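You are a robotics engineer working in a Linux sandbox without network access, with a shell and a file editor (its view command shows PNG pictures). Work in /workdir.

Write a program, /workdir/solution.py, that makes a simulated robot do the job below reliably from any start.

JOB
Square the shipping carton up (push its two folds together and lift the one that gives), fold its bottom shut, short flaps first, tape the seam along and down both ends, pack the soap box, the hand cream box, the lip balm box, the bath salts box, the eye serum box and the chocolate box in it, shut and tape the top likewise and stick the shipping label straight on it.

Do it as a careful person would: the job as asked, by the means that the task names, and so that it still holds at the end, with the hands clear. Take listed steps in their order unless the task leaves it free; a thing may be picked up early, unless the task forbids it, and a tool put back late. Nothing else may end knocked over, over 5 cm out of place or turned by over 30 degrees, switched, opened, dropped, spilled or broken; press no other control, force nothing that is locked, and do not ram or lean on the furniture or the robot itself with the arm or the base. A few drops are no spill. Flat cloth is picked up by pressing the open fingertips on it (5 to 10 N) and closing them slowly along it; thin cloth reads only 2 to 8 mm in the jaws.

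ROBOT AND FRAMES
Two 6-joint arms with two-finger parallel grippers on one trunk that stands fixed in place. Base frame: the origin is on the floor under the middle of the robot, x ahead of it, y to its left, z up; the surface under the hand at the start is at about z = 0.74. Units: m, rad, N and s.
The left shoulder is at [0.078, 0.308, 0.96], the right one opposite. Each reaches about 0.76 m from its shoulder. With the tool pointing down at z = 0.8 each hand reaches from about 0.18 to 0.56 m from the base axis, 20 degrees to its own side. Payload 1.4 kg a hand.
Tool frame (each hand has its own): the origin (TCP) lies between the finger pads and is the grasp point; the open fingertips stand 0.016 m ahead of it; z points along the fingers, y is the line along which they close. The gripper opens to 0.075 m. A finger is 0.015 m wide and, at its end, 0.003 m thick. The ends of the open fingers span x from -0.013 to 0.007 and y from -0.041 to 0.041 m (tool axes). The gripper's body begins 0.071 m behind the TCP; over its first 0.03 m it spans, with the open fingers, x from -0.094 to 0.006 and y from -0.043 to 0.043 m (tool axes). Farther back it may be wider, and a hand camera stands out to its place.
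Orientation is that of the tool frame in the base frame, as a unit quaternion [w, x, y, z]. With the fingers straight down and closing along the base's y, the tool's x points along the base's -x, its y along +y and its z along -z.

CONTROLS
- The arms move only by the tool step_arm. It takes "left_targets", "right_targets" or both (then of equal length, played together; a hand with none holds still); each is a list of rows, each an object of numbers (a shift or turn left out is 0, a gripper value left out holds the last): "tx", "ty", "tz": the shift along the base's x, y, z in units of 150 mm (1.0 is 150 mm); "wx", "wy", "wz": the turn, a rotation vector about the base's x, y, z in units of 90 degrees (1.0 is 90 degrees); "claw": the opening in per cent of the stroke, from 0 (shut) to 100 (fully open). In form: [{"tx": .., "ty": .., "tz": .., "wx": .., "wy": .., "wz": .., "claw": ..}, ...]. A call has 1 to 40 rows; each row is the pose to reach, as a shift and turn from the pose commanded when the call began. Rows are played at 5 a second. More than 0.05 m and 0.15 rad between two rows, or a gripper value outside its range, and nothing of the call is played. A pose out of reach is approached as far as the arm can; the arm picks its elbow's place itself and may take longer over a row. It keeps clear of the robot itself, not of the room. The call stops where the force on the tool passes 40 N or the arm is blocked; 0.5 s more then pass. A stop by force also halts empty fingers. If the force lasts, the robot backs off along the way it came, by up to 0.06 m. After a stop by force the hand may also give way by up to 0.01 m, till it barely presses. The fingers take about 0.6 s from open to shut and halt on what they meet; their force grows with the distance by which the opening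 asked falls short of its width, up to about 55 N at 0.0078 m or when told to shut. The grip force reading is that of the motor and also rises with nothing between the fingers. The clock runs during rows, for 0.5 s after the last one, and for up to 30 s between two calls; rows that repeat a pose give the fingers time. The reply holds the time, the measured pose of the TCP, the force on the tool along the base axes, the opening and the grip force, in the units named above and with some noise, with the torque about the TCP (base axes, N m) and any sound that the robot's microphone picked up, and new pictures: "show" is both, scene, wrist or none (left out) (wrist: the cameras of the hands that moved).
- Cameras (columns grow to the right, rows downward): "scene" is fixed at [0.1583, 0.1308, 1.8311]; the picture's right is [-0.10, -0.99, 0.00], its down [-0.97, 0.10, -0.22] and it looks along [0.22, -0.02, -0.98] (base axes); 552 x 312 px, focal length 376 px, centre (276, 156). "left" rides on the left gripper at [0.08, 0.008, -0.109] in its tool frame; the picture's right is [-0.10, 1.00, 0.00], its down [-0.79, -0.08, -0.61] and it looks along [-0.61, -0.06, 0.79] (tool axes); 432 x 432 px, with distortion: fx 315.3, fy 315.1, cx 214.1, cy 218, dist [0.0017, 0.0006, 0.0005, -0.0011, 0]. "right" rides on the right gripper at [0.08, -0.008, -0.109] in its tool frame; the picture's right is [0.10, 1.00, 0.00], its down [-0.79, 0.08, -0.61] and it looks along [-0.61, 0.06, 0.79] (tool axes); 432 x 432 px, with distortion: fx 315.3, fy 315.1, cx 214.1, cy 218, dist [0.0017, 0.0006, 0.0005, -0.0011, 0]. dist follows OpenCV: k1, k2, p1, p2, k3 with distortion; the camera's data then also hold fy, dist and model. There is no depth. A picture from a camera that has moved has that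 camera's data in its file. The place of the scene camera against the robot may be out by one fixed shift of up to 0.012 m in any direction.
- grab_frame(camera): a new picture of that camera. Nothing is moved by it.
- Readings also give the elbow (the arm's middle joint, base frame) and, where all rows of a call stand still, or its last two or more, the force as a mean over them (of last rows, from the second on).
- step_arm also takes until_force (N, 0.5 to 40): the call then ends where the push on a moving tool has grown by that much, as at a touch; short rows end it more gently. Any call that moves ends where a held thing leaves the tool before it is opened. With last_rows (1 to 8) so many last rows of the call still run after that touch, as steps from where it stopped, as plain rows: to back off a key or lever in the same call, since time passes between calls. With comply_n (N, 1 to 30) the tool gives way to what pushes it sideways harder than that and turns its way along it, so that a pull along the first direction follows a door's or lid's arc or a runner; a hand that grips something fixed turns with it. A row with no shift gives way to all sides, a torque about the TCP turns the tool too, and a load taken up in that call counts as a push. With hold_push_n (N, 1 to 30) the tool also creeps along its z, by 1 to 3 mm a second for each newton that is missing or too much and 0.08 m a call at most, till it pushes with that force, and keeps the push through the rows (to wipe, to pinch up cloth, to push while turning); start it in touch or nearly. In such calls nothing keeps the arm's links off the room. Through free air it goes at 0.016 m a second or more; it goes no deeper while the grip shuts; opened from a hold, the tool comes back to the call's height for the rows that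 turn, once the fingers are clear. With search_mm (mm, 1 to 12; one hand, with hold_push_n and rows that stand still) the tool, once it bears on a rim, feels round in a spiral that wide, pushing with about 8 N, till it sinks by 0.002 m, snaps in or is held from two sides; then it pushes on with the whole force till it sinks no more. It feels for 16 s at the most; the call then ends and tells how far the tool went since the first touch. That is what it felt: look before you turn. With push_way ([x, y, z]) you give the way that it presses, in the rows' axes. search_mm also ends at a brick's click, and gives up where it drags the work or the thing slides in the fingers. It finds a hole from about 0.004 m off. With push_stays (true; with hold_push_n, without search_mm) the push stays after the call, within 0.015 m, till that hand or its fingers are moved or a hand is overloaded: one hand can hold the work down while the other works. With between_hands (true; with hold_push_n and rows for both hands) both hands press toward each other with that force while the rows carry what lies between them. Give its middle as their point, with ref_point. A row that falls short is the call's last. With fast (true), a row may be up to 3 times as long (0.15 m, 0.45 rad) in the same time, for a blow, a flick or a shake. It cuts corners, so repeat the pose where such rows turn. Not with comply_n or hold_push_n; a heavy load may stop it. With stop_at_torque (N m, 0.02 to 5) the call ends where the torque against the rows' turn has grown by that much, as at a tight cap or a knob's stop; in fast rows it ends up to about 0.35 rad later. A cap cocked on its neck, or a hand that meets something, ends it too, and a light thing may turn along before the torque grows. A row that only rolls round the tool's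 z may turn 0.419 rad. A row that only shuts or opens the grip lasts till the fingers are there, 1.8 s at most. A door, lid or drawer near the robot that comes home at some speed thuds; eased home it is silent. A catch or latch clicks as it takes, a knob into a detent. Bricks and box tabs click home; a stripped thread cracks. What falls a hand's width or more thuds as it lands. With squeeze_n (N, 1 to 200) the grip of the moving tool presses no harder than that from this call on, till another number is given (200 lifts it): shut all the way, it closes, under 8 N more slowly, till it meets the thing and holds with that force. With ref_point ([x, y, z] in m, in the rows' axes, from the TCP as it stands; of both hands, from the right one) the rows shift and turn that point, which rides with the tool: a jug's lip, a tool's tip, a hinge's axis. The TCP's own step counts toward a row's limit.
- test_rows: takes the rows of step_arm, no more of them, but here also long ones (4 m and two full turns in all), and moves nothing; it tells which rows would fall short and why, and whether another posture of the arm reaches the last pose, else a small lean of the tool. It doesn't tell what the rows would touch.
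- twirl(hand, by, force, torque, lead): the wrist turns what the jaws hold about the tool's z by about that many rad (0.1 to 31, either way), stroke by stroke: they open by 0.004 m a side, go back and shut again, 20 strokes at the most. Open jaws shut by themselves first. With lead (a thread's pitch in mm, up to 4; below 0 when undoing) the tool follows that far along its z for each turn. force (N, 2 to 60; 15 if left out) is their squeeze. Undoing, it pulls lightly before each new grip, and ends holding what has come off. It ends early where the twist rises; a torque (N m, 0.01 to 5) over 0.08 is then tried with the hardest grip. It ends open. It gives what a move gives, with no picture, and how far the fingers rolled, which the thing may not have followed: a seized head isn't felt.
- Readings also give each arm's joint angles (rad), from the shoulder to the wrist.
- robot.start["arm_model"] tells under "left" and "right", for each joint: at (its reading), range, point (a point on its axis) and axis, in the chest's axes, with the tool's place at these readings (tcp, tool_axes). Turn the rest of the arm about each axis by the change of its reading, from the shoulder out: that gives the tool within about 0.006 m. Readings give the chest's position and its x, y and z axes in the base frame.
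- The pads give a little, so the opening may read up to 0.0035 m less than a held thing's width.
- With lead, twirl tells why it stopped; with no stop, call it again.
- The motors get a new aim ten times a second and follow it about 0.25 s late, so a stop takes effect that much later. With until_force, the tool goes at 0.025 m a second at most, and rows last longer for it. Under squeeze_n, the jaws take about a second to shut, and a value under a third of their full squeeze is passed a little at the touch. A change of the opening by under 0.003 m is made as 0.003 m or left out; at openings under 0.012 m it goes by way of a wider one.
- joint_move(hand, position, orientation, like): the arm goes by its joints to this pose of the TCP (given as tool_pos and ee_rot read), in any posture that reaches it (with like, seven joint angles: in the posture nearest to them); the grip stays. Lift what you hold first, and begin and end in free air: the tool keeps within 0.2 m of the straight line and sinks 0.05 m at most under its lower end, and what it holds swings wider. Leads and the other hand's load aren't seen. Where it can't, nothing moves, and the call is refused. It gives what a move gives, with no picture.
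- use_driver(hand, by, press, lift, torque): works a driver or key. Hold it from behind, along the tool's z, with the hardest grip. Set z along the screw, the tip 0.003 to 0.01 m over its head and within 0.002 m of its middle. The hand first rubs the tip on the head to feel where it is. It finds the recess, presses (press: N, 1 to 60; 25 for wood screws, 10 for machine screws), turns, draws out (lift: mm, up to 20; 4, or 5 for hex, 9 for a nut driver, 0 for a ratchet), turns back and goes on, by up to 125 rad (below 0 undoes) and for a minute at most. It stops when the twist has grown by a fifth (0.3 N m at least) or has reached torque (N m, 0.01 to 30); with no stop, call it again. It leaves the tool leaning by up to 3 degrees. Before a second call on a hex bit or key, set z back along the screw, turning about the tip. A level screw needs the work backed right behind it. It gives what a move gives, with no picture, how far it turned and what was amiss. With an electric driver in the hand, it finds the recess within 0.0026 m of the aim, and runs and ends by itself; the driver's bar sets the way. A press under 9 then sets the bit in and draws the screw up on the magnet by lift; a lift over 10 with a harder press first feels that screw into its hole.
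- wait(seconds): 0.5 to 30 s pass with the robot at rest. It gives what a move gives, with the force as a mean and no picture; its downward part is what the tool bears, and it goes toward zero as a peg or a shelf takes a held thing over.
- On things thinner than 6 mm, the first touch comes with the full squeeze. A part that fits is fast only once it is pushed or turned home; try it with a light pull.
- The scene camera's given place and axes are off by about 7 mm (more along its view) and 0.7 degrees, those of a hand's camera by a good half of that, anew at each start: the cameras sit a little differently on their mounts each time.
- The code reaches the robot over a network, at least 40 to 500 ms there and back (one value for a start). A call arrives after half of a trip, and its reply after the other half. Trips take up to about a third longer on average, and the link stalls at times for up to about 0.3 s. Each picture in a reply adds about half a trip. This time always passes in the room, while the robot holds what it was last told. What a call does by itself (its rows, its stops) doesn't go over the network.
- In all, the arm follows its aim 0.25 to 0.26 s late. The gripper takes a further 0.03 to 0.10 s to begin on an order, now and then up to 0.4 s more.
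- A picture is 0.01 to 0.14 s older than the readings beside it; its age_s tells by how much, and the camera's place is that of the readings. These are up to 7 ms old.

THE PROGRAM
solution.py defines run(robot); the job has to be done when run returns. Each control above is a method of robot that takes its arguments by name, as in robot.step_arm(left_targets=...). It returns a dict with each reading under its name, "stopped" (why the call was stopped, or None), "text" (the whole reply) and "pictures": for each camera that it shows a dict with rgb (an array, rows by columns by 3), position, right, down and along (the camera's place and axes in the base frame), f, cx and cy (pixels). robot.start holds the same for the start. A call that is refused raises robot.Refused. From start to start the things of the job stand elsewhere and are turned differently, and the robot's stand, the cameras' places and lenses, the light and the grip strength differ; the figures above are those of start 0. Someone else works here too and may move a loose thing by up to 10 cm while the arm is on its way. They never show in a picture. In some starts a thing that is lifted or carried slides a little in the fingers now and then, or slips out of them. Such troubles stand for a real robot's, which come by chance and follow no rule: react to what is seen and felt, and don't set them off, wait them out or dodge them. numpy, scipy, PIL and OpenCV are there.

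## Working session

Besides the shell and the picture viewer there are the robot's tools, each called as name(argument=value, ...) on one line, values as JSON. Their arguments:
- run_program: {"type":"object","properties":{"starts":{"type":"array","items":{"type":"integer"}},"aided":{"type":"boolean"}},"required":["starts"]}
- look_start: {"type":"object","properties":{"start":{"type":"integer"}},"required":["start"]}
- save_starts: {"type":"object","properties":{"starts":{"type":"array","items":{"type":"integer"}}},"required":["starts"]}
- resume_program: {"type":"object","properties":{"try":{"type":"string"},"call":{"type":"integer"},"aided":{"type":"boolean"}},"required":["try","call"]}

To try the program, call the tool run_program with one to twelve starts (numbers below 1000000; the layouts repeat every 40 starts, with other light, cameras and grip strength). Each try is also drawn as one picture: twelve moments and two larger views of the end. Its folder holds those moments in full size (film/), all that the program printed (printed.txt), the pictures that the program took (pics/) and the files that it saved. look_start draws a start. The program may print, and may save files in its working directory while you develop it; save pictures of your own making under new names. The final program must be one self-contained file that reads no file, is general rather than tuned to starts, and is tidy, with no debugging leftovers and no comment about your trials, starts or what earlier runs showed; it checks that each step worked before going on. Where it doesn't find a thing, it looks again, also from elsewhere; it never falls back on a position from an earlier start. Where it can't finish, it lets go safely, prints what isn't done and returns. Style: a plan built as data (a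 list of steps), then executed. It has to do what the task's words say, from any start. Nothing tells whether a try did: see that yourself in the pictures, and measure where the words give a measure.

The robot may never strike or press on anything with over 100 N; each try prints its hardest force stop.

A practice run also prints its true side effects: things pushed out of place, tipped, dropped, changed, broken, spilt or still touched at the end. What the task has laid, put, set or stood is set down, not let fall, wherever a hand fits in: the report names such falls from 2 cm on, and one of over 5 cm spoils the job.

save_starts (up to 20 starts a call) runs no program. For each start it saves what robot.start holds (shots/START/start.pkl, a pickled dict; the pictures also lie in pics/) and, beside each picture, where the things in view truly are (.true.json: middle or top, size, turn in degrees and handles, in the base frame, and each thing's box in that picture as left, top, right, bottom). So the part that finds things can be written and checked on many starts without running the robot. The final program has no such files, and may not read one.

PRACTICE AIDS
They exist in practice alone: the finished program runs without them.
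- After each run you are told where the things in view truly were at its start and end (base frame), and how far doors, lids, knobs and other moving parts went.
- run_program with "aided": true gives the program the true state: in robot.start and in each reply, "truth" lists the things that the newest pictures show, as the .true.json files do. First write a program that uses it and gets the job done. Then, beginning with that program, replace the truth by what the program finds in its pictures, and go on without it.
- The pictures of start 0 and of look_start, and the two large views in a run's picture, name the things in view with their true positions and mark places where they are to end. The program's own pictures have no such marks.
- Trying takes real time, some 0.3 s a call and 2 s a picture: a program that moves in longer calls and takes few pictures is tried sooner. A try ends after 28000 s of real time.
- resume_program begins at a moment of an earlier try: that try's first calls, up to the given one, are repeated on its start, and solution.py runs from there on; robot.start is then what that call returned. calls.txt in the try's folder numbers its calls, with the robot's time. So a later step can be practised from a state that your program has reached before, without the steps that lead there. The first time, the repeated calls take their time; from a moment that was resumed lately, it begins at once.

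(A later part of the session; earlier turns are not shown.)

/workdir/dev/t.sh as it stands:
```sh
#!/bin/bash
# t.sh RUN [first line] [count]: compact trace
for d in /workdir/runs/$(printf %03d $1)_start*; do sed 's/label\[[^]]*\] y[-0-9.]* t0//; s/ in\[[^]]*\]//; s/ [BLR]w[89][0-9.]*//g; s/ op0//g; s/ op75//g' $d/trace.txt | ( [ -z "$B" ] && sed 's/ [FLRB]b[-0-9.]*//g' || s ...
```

```bash
cd /workdir; ls src dev; wc -l src/*; tail -5 solution.py
```

```text
dev:
_res.py
aik.py
all40.py
build.py
crop.py
dpack.py
dry.py
dtop.py
e1.py
e10.py
e11.py
e12.py
e13.py
e14.py
e15.py
e16.py
e17.py
e18.py
e19.py
e2.py
e20.py
e21.py
e22.py
e23.py
e24.py
e25.py
e26.py
e3.py
e4.py
e5.py
e6.py
e7.py
e8.py
e9.py
ed.py
f_fold_sequential.py.bak
fake.py
geo.py
last.sh
lay.pkl
lay.py
lib0.py
lib1.py
lib2.py
lib3.py
load.py
mk.sh
mont.py
pe.py
r2.py
r3.py
reach.py
res.py
rv.py
t.sh
t0.py
tr.sh
vis0.py
x1.py

src:
a_base.py
b_rig.py
c_vision.py
d_things.py
e_job.py
f_fold.py
g_tape.py
h_turn.py
i_pack.py
y_plan.py
z_dev.py
  108 src/a_base.py
  304 src/b_rig.py
  227 src/c_vision.py
  169 src/d_things.py
  128 src/e_job.py
  249 src/f_fold.py
  183 src/g_tape.py
   50 src/h_turn.py
  165 src/i_pack.py
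   71 src/y_plan.py
   79 src/z_dev.py
 1733 total
        with open(f"state_{k + 1}.txt", "w") as f: f.write(f"{SPY.n} {round(SPY.t, 2)} " + _b64.b64encode(_zl.compress(b.getvalue())).decode())
    else: print("ok", SPY.n, round(SPY.t))
    if "after" in DEV: DEV["after"](job)

TRIES = 1
```

resume_program(try="085_start13", call=307, aided=true)

```text
start 13: the program ran to its end; ended at 737 s after 18 calls; force stops 0; side effects: order box back top is still touched; order box front top is still touched; order gun is still touched; picture: runs/086_start13/film.png
truly, at the start (base frame, m): shipping carton middle [0.485, 0.11, 0.742], turned -90.0 degrees; soap box middle [0.39, 0.31, 0.754], turned -86.0 degrees; shipping carton inside top [0.443, 0.11, 0.818], turned -90.0 degrees; hand cream box middle [0.39, 0.405, 0.755], turned -95.0 degrees; lip balm box middle [0.512, 0.31, 0.752], turned -93.0 degrees; bath salts box middle [0.512, 0.405, 0.756], turned -84.0 degrees; eye serum box middle [0.634, 0.31, 0.756], turned -88.0 degrees; chocolate box middle [0.634, 0.405, 0.751], turned -94.0 degrees; shipping label middle [0.47, -0.41, 0.815], turned -90.0 degrees; shipping carton back bottom flap middle [0.399, -0.04, 0.751], turned to 0.0 degrees (shut 90.0, open 0.0); shipping carton front bottom flap middle [0.399, 0.11, 0.742], turned to 0.0 degrees (shut 90.0, open 0.0); shipping carton left bottom flap middle [0.403, 0.145, 0.748], turned to 0.0 degrees (shut 90.0, open 0.0); shipping carton back wall middle [0.485, -0.04, 0.751], turned to 178.0 degrees (shut 90.0, open 0.0); shipping carton left wall middle [0.485, 0.145, 0.748], turned to 2.0 degrees (shut 90.0, open 0.0); shipping carton back top flap middle [0.571, -0.04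, 0.751], turned to 0.0 degrees (shut 90.0, open 0.0); shipping carton front top flap middle [0.571, 0.11, 0.742], turned to 0.0 degrees (shut 90.0, open 0.0)
truly, at the end (base frame, m): shipping carton middle [0.342, 0.041, 0.79], turned 106.0 degrees; hand cream box middle [0.466, 0.025, 0.762], turned -159.0 degrees; lip balm box middle [0.456, 0.08, 0.788], turned -160.0 degrees; bath salts box middle [0.402, 0.012, 0.763], turned -163.0 degrees; chocolate box middle [0.399, 0.06, 0.79], turned -76.0 degrees; shipping label middle [0.47, -0.41, 0.815], turned -90.0 degrees; shipping carton right top flap middle [0.396, 0.133, 0.834], turned to 90.0 degrees (shut 90.0, open 0.0); shipping carton front top flap middle [0.379, 0.052, 0.838], turned to 90.3 degrees (shut 90.0, open 0.0); shipping carton back top flap middle [0.453, 0.073, 0.838], turned to 90.3 degrees (shut 90.0, open 0.0); shipping carton right wall middle [0.386, 0.17, 0.79], turned to 90.0 degrees (shut 90.0, open 0.0); blue tape gun middle [0.478, -0.213, 0.84], turned 104.0 degrees; shipping carton right bottom flap middle [0.396, 0.133, 0.745], turned to 89.7 degrees (shut 90.0, open 0.0); shipping carton back wall middle [0.49, 0.083, 0.79], turned to 90.0 degrees (shut 90.0, open 0.0); shipping carton left top flap middle [0.436, -0.009, 0.834], turned to 90.0 degrees (shut 90.0, open 0.0); shipping carton left bottom flap middle [0.436, -0.009, 0.745], turned to 89.7 degrees (shut 90.0, open 0.0); shipping carton left wall middle [0.447, -0.045, 0.79], turned to 90.0 degrees (shut 90.0, open 0.0)
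truly, parts that move: shipping carton back bottom flap turns from 90 (shut) to 0 (open) degrees: 0 at the start, 0 to 0 on the way, 0 at the end; shipping carton front bottom flap turns from 90 (shut) to 0 (open) degrees: 0 at the start, 0 to 0 on the way, 0 at the end; shipping carton left bottom flap turns from 90 (shut) to 0 (open) degrees: 0 at the start, 0 to 89.7 on the way, 89.7 at the end; shipping carton back wall turns from 90 (shut) to 0 (open) degrees: 178 at the start, 89.1 to 178 on the way, 90 at the end; shipping carton left wall turns from 90 (shut) to 0 (open) degrees: 2 at the start, 2 to 90.9 on the way, 90 at the end; shipping carton back top flap turns from 90 (shut) to 0 (open) degrees: 0 at the start, -1.5 to 90.3 on the way, 90.3 at the end; shipping carton front top flap turns from 90 (shut) to 0 (open) degrees: 0 at the start, 0 to 90.3 on the way, 90.3 at the end; shipping carton right top flap turns from 90 (shut) to 0 (open) degrees: 81.6 at the start, 81.6 to 90 on the way, 90 at the end
tape the top from one end: no tape came off the roll
FAILED 27 tape the top from one end
```

```bash
cd /workdir; dev/t.sh 86 | cut -c1-260; cat src/g_tape.py
```

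```text
==== 25 take the tape gun
[308] t=698 | r [ 0.278 -0.181  0.961] e[0 3 2] r1 F[1 2 0] 
[309] right t=698 C[0.342, 0.041, 0.79] y106 t90  gun[0.358, -0.255, 0.769] y-79.0 t0 Bt52.2 Ft51.9 Lt87.2 Rt87.1
[310] t=702 | r [ 0.321 -0.177  0.897] e[-1 -1  3] r0 F[-1 -1  0] op60 
[311] t=704 | r [ 0.326 -0.197  0.77 ] e[0 2 4] r0 F[-1 -0  2] op60 
[312] t=705 | r [ 0.327 -0.199  0.764] e[1 1 3] r0 F[ 2  1 -2] op60 
[313] t=706 | r [ 0.325 -0.199  0.764] e[-1  0  0] r0 F[ 0 -1 -0] op60 
[314] t=707 | r [ 0.325 -0.2    0.764] e[-1 -0  0] r0 F[ 0 -1  0] op22 
[315] t=708 | r [ 0.322 -0.2    0.804] e[-4 -2 -2] r0 F[ 0 -0 -5] op22 
[316] t=711 | r [ 0.326 -0.2    1.025] e[ 0 -2 -1] r0 F[-2 -2 -6] op22 
[317] t=716 | r [ 0.464 -0.208  0.952] e[4 1 2] r0 F[ 1 -1 -4] op22 
==== 26 set the carton right
==== 27 tape the top from one end
[318] t=718 | l [0.392 0.139 0.917] e[-0  1  0] r1 F[ 1 -1  1] op48 | r [ 0.454 -0.109  0.844] e[-0  0  3] r0 F[-1  0 -5] op22 
[319] t=722 | l [0.392 0.112 0.836] e[-8  3 -7] r2 F[-2  2 21] op48 | r [ 0.448 -0.086  0.783] e[-1 -1 -0] r1 F[-2  1 -2] op22 
[320] t=725 | r [ 0.433 -0.057  0.833] e[-9  4 -1] r2 F[ 2 -6 -6] op22 
[321] t=727 | r [ 0.448 -0.078  0.786] e[ 2 -2  2] r0 F[-2  0 -2] op22 
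[322] t=730 | r [ 0.431 -0.056  0.832] e[-11   5  -2] r2 F[ 2 -7 -7] op22 
[323] t=732 | r [ 0.444 -0.076  0.784] e[-2 -1  1] r1 F[-1 -0 -3] op22 
[324] t=735 | r [ 0.431 -0.056  0.834] e[-11   5   0] r2 F[ 4 -8 -7] op22 
[325] t=737 | r [ 0.446 -0.074  0.783] e[-0  1 -1] r1 F[-0 -0 -4] op22 
PRINT tape the top from one end: no tape came off the roll
PRINT FAILED 27 tape the top from one end
# ---------------------------------------------------------------- the tape gun

# The gun can be picked up where it lies only in the first grasp, and can tape only in the second.
FORWARD = Grasp(Ry(-10) @ DOWN, V(-0.072, -0.018, 0), GUN_LEVEL)
REVERSED = Grasp(Ry(-10) @ Rz(180) @ DOWN, V(-0.06, -0.018, 0), GUN_LEVEL)


def gun_axes(yaw, pitch):
    """The gun stands on edge and points along the seam, up by pitch."""
    return Rz(yaw) @ Rx(pitch) @ np.array([(0, 1, 0), (0, 0, -1), (-1, 0, 0)]).T


def gun_ready(job):
    return REVERSED.aim(V(0.46, job.carton.place.y - 0.27, 0.95), gun_axes(10, -85), ROLLER)


def holds_gun(rig):
    return 0.016 < rig.opening("right") < 0.028


def parking_place(job):
    """Where the gun can lie so that both grasps reach it, clear of the label and the carton."""
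    arm, walls = job.rig.arms["right"], block((-0.08, -0.115, 0), (0.08, 0.115, 0))
    rim = np.vstack([GUN_ROLL[:8], GUN_NOSE[::2], GUN_HANDLE[::2], [(-0.06, -0.06, 0), (-0.06, 0.024, 0)]])
    hand = np.vstack([rim, disc(-0.132, -0.018, 0.075, 0)])

    def merit(place):
        points = place.carry(rim)
        merits = [(points[:, 0].min() - 0.26) / 0.05, (0.6 - points[:, 0].max()) / 0.04,
                  arm.margin(REVERSED.lying(place)) / 0.2, arm.margin(FORWARD.lying(place)) / 0.3]
        if min(merits) > 0:
            merits += [gap(points, job.label.carry(FEEDER)) / 0.025, gap(place.carry(hand), job.spot.carry(walls)) / 0.04,
                       gap(place.carry(hand), job.carton.place.carry(walls)) / 0.025]
        return min(min(merits), 1) - place.distance(job.gun)

    best = Place(0.43, job.gun.y - 0.02, -50)
    for steps, counts in (((0.02, 0.02, 10), (5, 8, 4)), ((0.007, 0.007, 4), (2, 2, 2))):
        best = max((Place(*(best[:3] + V(*steps) * k)) for k in itertools.product(*(range(-n, n + 1) for n in counts))), key=merit)
    return best


def look_at_gun(job):
    views, old = [], job.gun
    for back, aside, height in ((0.15, 0, 0.3), (0.2, -0.08, 0.36), (0.1, 0.05, 0.4)):
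        target = old(-0.035, 0, GUN_LEVEL)
        views += look(job.rig, right=(target + V(-back, aside, height), target))
        fit = find_gun(views, (old.x - 0.25, old.x + 0.25, old.y - 0.25, min(old.y + 0.25, 0.1)))
        if found(fit, 50):
            job.gun = Place(*fit.x)
            return
    raise Trouble("the tape gun is not to be seen")


def pick_gun(job, grasp):
    rig = job.rig
    look_at_gun(job)
    target = grasp.lying(job.gun)
    rig.swing(right=backed(target, 0.13, 0.06))
    rig.move({"right": backed(target, 0.04), "step": 0.025}, {"right": target})
    rig.settle(right=target)
    rig.grip("right", 0)
    if not holds_gun(rig):
        rig.grip("right", 0.06)
        raise Trouble("the gun's handle is not between the fingers")
    job.grasp = grasp
    rig.go("right", *(grasp.lying(job.gun, up, GUN_WEIGHT) for up in (0.005, 0.04)))


def lay_gun(job, place):
    rig, grasp = job.rig, job.grasp
    rig.move({"right": grasp.lying(place, 0.03, GUN_WEIGHT), "step": 0.025},
             {"right": grasp.lying(place, 0.002, GUN_WEIGHT)}, {"right": grasp.lying(place)}, step=0.006)
    rig.grip("right", 0.06)
    job.gun, job.grasp = place, None
    rig.go("right", backed(grasp.lying(place), 0.13), step=0.025)


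def move_gun(job, place):
    """Carry the lying gun over to this place."""
    pick_gun(job, FORWARD)
    job.rig.go("right", *(FORWARD.lying(at, 0.1, GUN_WEIGHT) for at in (job.gun, place)), step=0.02)
    lay_gun(job, place)


def turn_gun(job):
    job.rig.swing(left=job.rig.home("left"))
    move_gun(job, parking_place(job))


def restore_gun(job):
    move_gun(job, job.gun_home)


def take_gun(job):
    pick_gun(job, REVERSED)
    job.rig.go("right", REVERSED.lying(job.gun, 0.26, GUN_WEIGHT), step=0.025)
    job.rig.swing(right=gun_ready(job))


def park_gun(job):
    job.rig.swing(right=gun_ready(job), left=job.rig.home("left"))
    job.rig.swing(right=REVERSED.lying(job.gun, 0.26, GUN_WEIGHT))
    lay_gun(job, job.gun)


def tape_end(job):
    """Lay a strip up the right end and along the seam, while the left fingers hold flaps and carton down."""
    rig, place, top = job.rig, job.carton.place, job.hinge + CARD_THICKNESS
    wall = -HALF_LENGTH - CARD_THICKNESS - ROLLER_RADIUS

    def roller(y, z, pitch, along=0, down=0, **extra):
        force = place.axes @ V(0, along, -down)
        return {"right": REVERSED.aim(place(0, y, top + z), gun_axes(place.yaw, pitch), ROLLER, force), **extra}

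    def fingers(y, z, force=0, **extra):
        R = slant("left", place.yaw, 0, 35, -90)
        return {"left": aim(place(0, y, top + z), R, place.axes @ V(0, -force / 6, -force), claw=0.048), **extra}

    def heard(sound, *stages):
        rig.heard = ""
        rig.move(*stages)
        return sound in rig.heard

    rig.swing(**fingers(0.08, 0.075), **roller(wall - 0.05, 0.0, -55))
    rig.move(fingers(0.05, 0.05), fingers(0.05, 0.002, 12), fingers(0.05, 0.002, 24, step=0.02),
             roller(wall - 0.025, -0.058, -40, step=0.02))
    for force in (7, 8.5, 10):
        if heard("rip", roller(wall - 0.003, -0.056, -40), roller(wall, -0.055, -40, force),
                 roller(wall, -0.008, -40, force, step=0.008)):
            break
        rig.move(roller(wall - 0.015, -0.008, -40), roller(wall - 0.015, -0.058, -40))
    else:
        raise Trouble("no tape came off the roll")
    rig.move(roller(wall, 0, -44, 1), roller(wall, 0.022, -75), roller(-0.122, 0.029, -104), roller(-0.107, 0.024, -104),
             roller(-0.102, 0.012, -104), roller(-0.097, 0.012, -104, 1, 8), roller(-0.045, 0.012, -102, 2, 8))
    rig.move(fingers(0.06, 0.002), fingers(0.12, 0.01, step=0.03), fingers(0.29, 0.06, step=0.03))
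    rig.move(roller(0.085, 0.012, -102, 2, 8), roller(0.1, 0.015, -95), roller(0.137, 0.014, -80), step=0.015)
    cut = any(heard("snap", roller(0.139, z, pitch)) for z, pitch in ((-0.008, -75), (-0.018, -70), (-0.028, -65)))
    rig.move(roller(0.148, 0.06, -85), roller(-0.1, 0.08, -90), step=0.03)
    rig.swing(right=gun_ready(job))
    if not cut:
        raise Trouble("the tape was not cut")


def squeeze_and_slide(job, legs):
    """Slide the carton between the left fingertip and the gun's butt.

    Each leg gives the carton's middle and the line of the squeeze before and after, and half the width on that line.
    """
    def pose(place, half, force=0, up=0, **extra):
        way, middle = place.axes[:, 1], place(z=job.hinge - 0.025 + up)
        R = slant("left", place.yaw * (0.6 if place.yaw > 0 else 0.3), 18, 48, 45)
        axes = Ry(-10 - 0.2 * place.yaw) @ Rz(0.25 * place.yaw - 90) @ Ry(-20)
        butt = middle - (half + 0.006 * abs(sind(place.yaw))) * way
        return {"left": aim(middle + (half + 0.003) * way, R, -force * way, claw=0),
                "right": REVERSED.aim(butt, axes, BUTT, force * way), **extra}

    job.rig.swing(**pose(legs[0][0], 0.17, up=0.07))
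    for first, last, half in legs:
        job.rig.move(pose(first, half + 0.035, up=0.07), pose(first, half + 0.03, step=0.02),
                     pose(first, half, step=0.012), pose(first, half, 6),
                     *(pose(first.towards(last, k / 6), half, 6, step=0.018) for k in range(1, 7)),
                     pose(last, half), pose(last, half + 0.025), pose(last, half + 0.035, up=0.07), step=0.035)
    job.rig.swing(right=gun_ready(job))


def shove_to_spot(job):
    x, y, yaw, _ = np.subtract(job.carton.place, job.spot)
    if not (-0.015 < x < 0.03 and abs(y) < 0.03 and -7 < yaw < 11):
        squeeze_and_slide(job, [(job.carton.place, job.spot, HALF_LENGTH + CARD_THICKNESS)])
        job.carton = job.carton._replace(place=job.spot)
        look_at_carton(job, hands=["left"])


def turn_carton(job):
    """Half a turn in three squeezes."""
    spot, length, width = job.spot, HALF_LENGTH + CARD_THICKNESS, HALF_WIDTH + CARD_THICKNESS
    first, last = spot._replace(yaw=-45), spot._replace(yaw=45)
    squeeze_and_slide(job, [(job.carton.place, last, length), (first, last, width), (first, spot, length)])
    job.carton = job.carton._replace(place=spot, flaps=(90,) * 4)
    look_at_carton(job, hands=["left"])
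```

View /workdir/runs/086_start13/film.png

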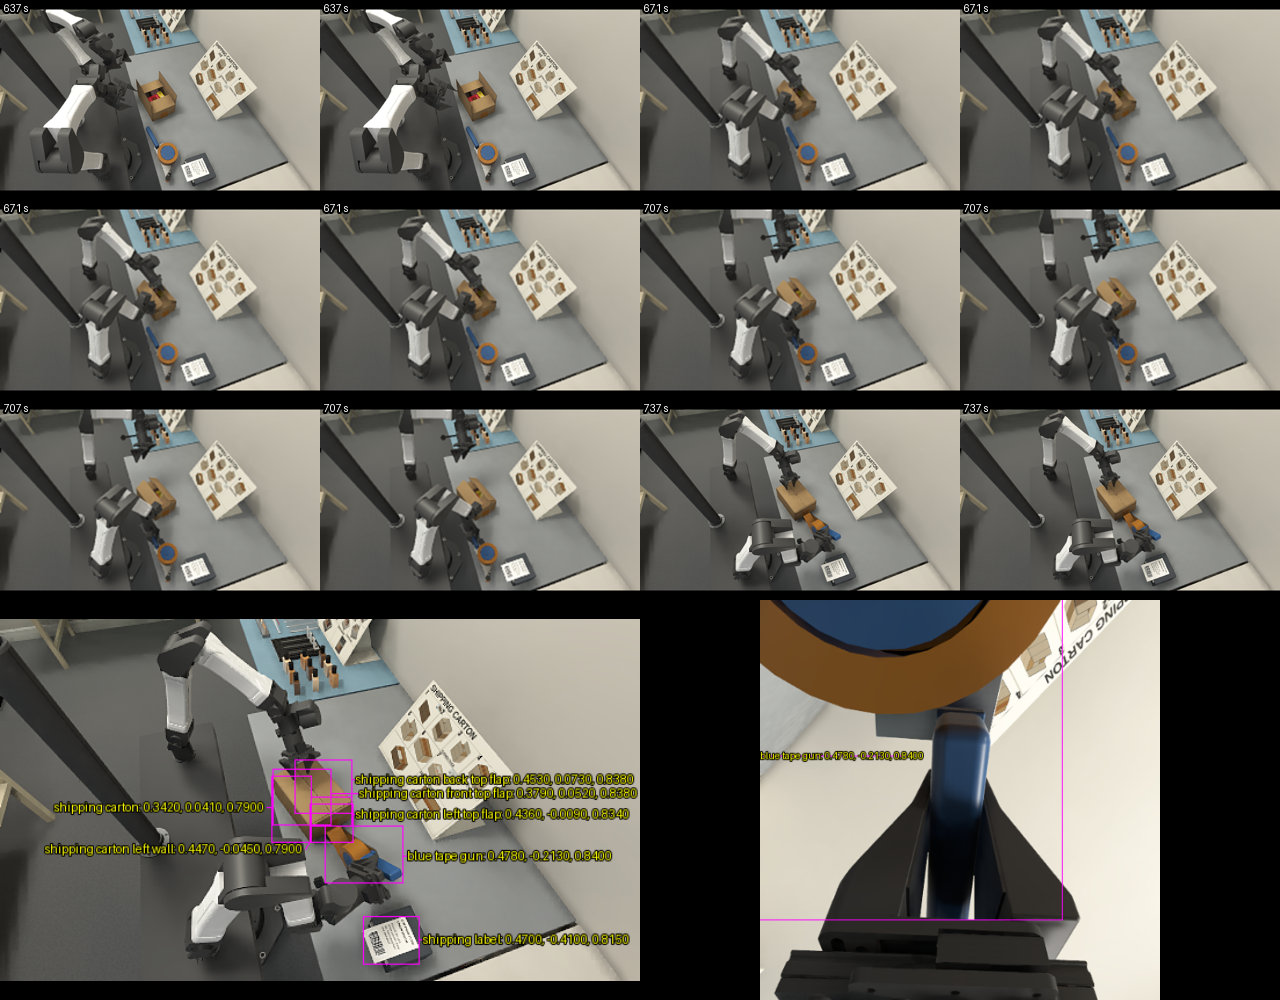

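```bash
cd /workdir; dev/t.sh 75 | cut -c1-220 | head -40; ls runs/086_start13 runs/086_start13/film runs/086_start13/pics | tail -30; cat src/z_dev.py
```

```text
==== 10 turn the carton round
[109] t=290 | l [0.341 0.283 0.959] e[ 0 -0  2] r0 F[ 1  0 -0] | r [ 0.472 -0.036  0.96 ] e[2 1 3] r5 F[-3 -4 -6] op22 GIVE4 
[110] t=296 | l [0.306 0.172 0.953] e[-2 -1 -4] r1 F[ 1 -1 -1] | r [ 0.527 -0.038  0.951] e[ 4  4 -6] r3 F[ 4  3 -4] op22 GIVE6 
[111] scene t=296 C[0.366, 0.016, 0.864] y-50 t90 gun[0.553, -0.176, 1.014] y-86.0 t31 Lt0
[112] t=304 | l [0.331 0.148 0.953] e[-1 -1 -4] r0 F[ 0 -0 -2] | r [ 0.495 -0.017  0.947] e[ -3   0 -10] r2 F[-2 -2 -4] op22 GIVE13 
[113] scene t=304 C[0.477, 0.011, 0.864] y33 t90 gun[0.523, -0.153, 1.01] y-85.0 t30 Bt0.2
[114] t=312 | l [0.377 0.214 0.952] e[ 1  2 -5] r1 F[-3 -1 -1] GIVE3 | r [ 0.451 -0.077  0.953] e[-3  2 -4] r1 F[-1 -2 -6] op22 GIVE11 
[115] scene t=312 C[0.482, 0.082, 0.864] y102 t90 gun[0.467, -0.218, 1.011] y-90.0 t23 Rt-0
[116] t=318 | r [ 0.463 -0.147  0.953] e[3 0 1] r0 F[-0  1 -4] op22 
[117] t=324 | l [0.278 0.178 1.11 ] e[ 1 -1 -3] r1 F[-0 -0 -3] 
[118] left t=324 C[0.482, 0.082, 0.864] y102 t90 gun[0.47, -0.205, 1.088] y85.0 t91 Rt-0
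[119] t=327 | l [0.353 0.21  1.077] e[-1  1 -0] r1 F[-3 -0 -3] 
[120] left t=327 C[0.482, 0.082, 0.864] y102 t90 gun[0.47, -0.205, 1.088] y85.0 t91 Rt-0
==== 11 set the carton right
==== 12 tape the bottom from the other end
[121] t=329 | l [0.392 0.143 0.993] e[1 2 3] r1 F[1 0 1] op48 | r [ 0.448 -0.109  0.916] e[ 1 -1  0] r1 F[-0  1 -3] op22 
[122] t=334 | l [0.386 0.122 0.91 ] e[-11  10  -8] r4 F[-2  3 23] op48 | r [ 0.444 -0.084  0.859] e[ 3 -0  1] r1 F[ 0  1 -2] op22 
[123] NOTE ['heard: rip']
[123] t=336 | r [ 0.429 -0.057  0.906] e[-7  3 -2] r2 F[ 1 -6 -7] op22 
[124] NOTE ['heard: rip, rip']
[124] t=342 | r [0.417 0.036 0.926] e[-1 18 -1] r3 F[-1 -3  2] op22 
[125] t=346 | l [0.346 0.346 0.973] e[ 1 -0 -2] r0 F[0 1 0] op48 
[126] NOTE ['heard: rip, rip']
[126] t=350 | r [0.378 0.198 0.928] e[-0  2 -2] r0 F[ 1  3 -4] op22 
[127] NOTE ['heard: snap']
[127] t=351 | r [0.379 0.201 0.914] e[1 3 6] r1 F[-1  1 -3] op22 
[128] t=354 | r [ 0.434 -0.032  0.998] e[4 3 2] r0 F[ 2  1 -2] op22 
[129] t=357 | r [ 0.459 -0.206  0.953] e[-1  1  1] r0 F[ 2  0 -3] op22 
==== 13 lay the tape gun down
[130] t=362 | r [ 0.459 -0.207  0.953] e[-1  0  1] r0 F[ 1  1 -4] op22 | l [0.179 0.221 1.072] e[3 0 0] r0 F[ 1  1 -2] 
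[131] t=367 | r [ 0.394 -0.138  1.027] e[-1  0  1] r1 F[-2 -1 -6] op22 
[132] NOTE ['the right forearm leant on something, up to 8 N']
[132] t=371 | r [ 0.398 -0.129  0.775] e[4 9 9] r3 F[-0 -2 -0] op22 
[133] NOTE ['the right forearm leant on something, up to 10 N']
[133] t=373 | r [ 0.399 -0.132  0.773] e[5 6 7] r2 F[-1  0  1] op60 
[134] t=375 | r [ 0.376 -0.124  0.891] e[-0  1 -3] r0 F[ 0 -1 -1] op60 
PRINT ok 134 375
calls.txt
film
film.png
log.pkl
pics
printed.txt
solution.py
state_26.txt
state_27.txt
trace.txt

runs/086_start13/film:
00_637s.png
01_637s.png
02_671s.png
03_671s.png
04_671s.png
05_671s.png
06_707s.png
07_707s.png
08_707s.png
09_707s.png
10_737s.png
11_737s.png

runs/086_start13/pics:
359_right.json
359_right.png
361_right.json
361_right.png


# ================================================================ dev harness
import pickle as _pk, io as _io, zlib as _zl, base64 as _b64, traceback as _tb
np.set_printoptions(suppress=True, linewidth=200)
def T(*a):
    with open("trace.txt", "a") as f: print(*a, file=f)
class _P(_pk.Pickler):
    def persistent_id(s, o):
        if isinstance(o, type) and globals().get(o.__name__) is o: return o.__name__
        if isinstance(o, Spy): return "SPY"
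class _U(_pk.Unpickler):
    def persistent_load(s, n): return globals()[n]
def truth_line(tr, only=None):
    out = []; fl = []
    for t in tr or []:
        n = t["name"]
        if n.startswith("shipping carton") and "now" in t: w = n.split()[2:4]; fl.append(w[0][0].upper() + w[1][0] + f"{t['now']:g}")
        elif n == "shipping carton": out.append(f"C{t['centre']} y{t['yaw']:g} t{t['tilt']}")
        elif n == "shipping carton inside": out.append(f"in{t['top']}")
        elif only and any(k in n for k in only) and "centre" in t: out.append(f"{n.split()[-1 if 'box' not in n else 0]}{t['centre']} y{t.get('yaw')} t{t.get('tilt')}")
    return " ".join(out + sorted(fl))
class Spy:
    def __init__(s, robot): s.r = robot; s.start = robot.start; s.Refused = robot.Refused; s.n = 0; s.t = robot.start.get("t", 0); s.truth = None
    def __getattr__(s, name):
        def call(**k):
            try: rep = getattr(s.r, name)(**k)
            except s.Refused as e: T("REFUSED", str(e)[:200]); raise
            s.n += 1; s.t = rep.get("t", s.t); s.truth = rep.get("truth")
            extra = [l[:140] for l in rep["text"].split("\n") if not l.startswith(("t:", "left_", "right_", "left joints", "right joints", "chest", "truth", "stops so far", "picture"))]
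            if name == "grab_frame": T(f"[{s.n}] {k['camera']} t={s.t:.0f}", truth_line(s.truth, DEV.get("show")))
            elif extra: T(f"[{s.n}] NOTE", extra)
            with open("log.pkl", "ab") as f: _pk.dump(dict(n=s.n, call=name, **{a: v for a, v in rep.items() if a != "pictures"}), f)
            return rep
        return call
_play, _move, _locate, _fit_arms = Rig.play, Rig.move, locate, fit_arms
def play(s, paths, **o):
    r = _play(s, paths, **o); line = f"[{s.robot.n}] t={s.robot.t:.0f}"
    for h, path in paths.items():
        a = path[-1]; p, R = s.pose(h); give = max(np.degrees(np.linalg.norm(rotation_vector(s.arms[h].pose(s.arms[h].solve(t)[0])[1] @ t.R.T))) for t in path)
        line += f" | {h[0]} {(p + R @ a.ref).round(3)} e{((p + R @ a.ref - a.point) * 1000).round(0)} r{np.degrees(np.linalg.norm(rotation_vector(R @ a.R.T))):.0f} F{V(*s.reading[h + '_contact_force']).round(0)} op{s.opening(h) * 1000:.0f}" + (f" GIVE{give:.0f}" if give > 2 else "")
    T(line.replace(". ", " ").replace(".]", "]"), r or "")
    return r
def move(s, *stages, **o):
    if not DEV.get("watching") or not DEV.get("since", 0) <= s.robot.n < DEV.get("until", 9999): return _move(s, *stages, **o)
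    k = DEV.get("split", 99)
    for i in range(0, len(stages), k):
        r = _move(s, *stages[i:i + k], **o); s.robot.grab_frame(camera="scene")
        if r: return r
def locate(*a, **k):
    f = _locate(*a, **k); T("    fit", None if f.x is None else f.x.round(3), f"share {f.share:.2f} n {f.count}"); return f
def fit_arms(*a):
    f = _fit_arms(*a); T("    arms", f.x[:3].round(3), f"share {f.share:.2f} n {f.count}", np.degrees(f.x[3:9]).round(1), np.degrees(f.x[21:27]).round(1)); return f
Rig.play, Rig.move = play, move
_print = print
def print(*a, file=None):
    if file: return _print(*a, file=file)
    _print(*a); T("PRINT", *a)
def run(robot):
    global SPY
    SPY = Spy(robot); first = 0; key = next(iter(DEV["states"]), None)
    if key in DEV.get("states", {}):
        loaded = [_U(_io.BytesIO(_zl.decompress(_b64.b64decode(b)))).load() for b in DEV["states"].values()]
        first, SPY.n, job = min(loaded, key=lambda e: sum(np.abs(np.subtract(e[2].rig.reading[k], robot.start[k])).sum() for k in ("left_joint angles", "right_joint angles") if k in robot.start))
        for k, v in Job(SPY).__dict__.items(): job.__dict__.setdefault(k, v)
        for k, v in Rig(SPY).__dict__.items(): job.rig.__dict__.setdefault(k, v)
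    else: job = Job(SPY)
    job.hinge = min((HINGE_BOTTOM_UP, HINGE_TOP_UP), key=lambda h: abs(h - job.hinge))
    first += DEV.get("shift", 0)
    if "before" in DEV: DEV["before"](job)
    for k in range(first, min(DEV.get("stop", 99), len(PLAN))):
        T(f"==== {k} {PLAN[k].name}"); DEV["watching"] = k in DEV.get("watch", ())
        try: bad = attempt(job, PLAN[k])
        except Exception: T(_tb.format_exc()); print(_tb.format_exc()[-150:]); return
        if bad: print("FAILED", k, PLAN[k].name); break
        job.rig.reading.pop("pictures", None); b = _io.BytesIO(); _P(b).dump((k + 1, SPY.n, job))
        with open(f"state_{k + 1}.txt", "w") as f: f.write(f"{SPY.n} {round(SPY.t, 2)} " + _b64.b64encode(_zl.compress(b.getvalue())).decode())
    else: print("ok", SPY.n, round(SPY.t))
    if "after" in DEV: DEV["after"](job)
```

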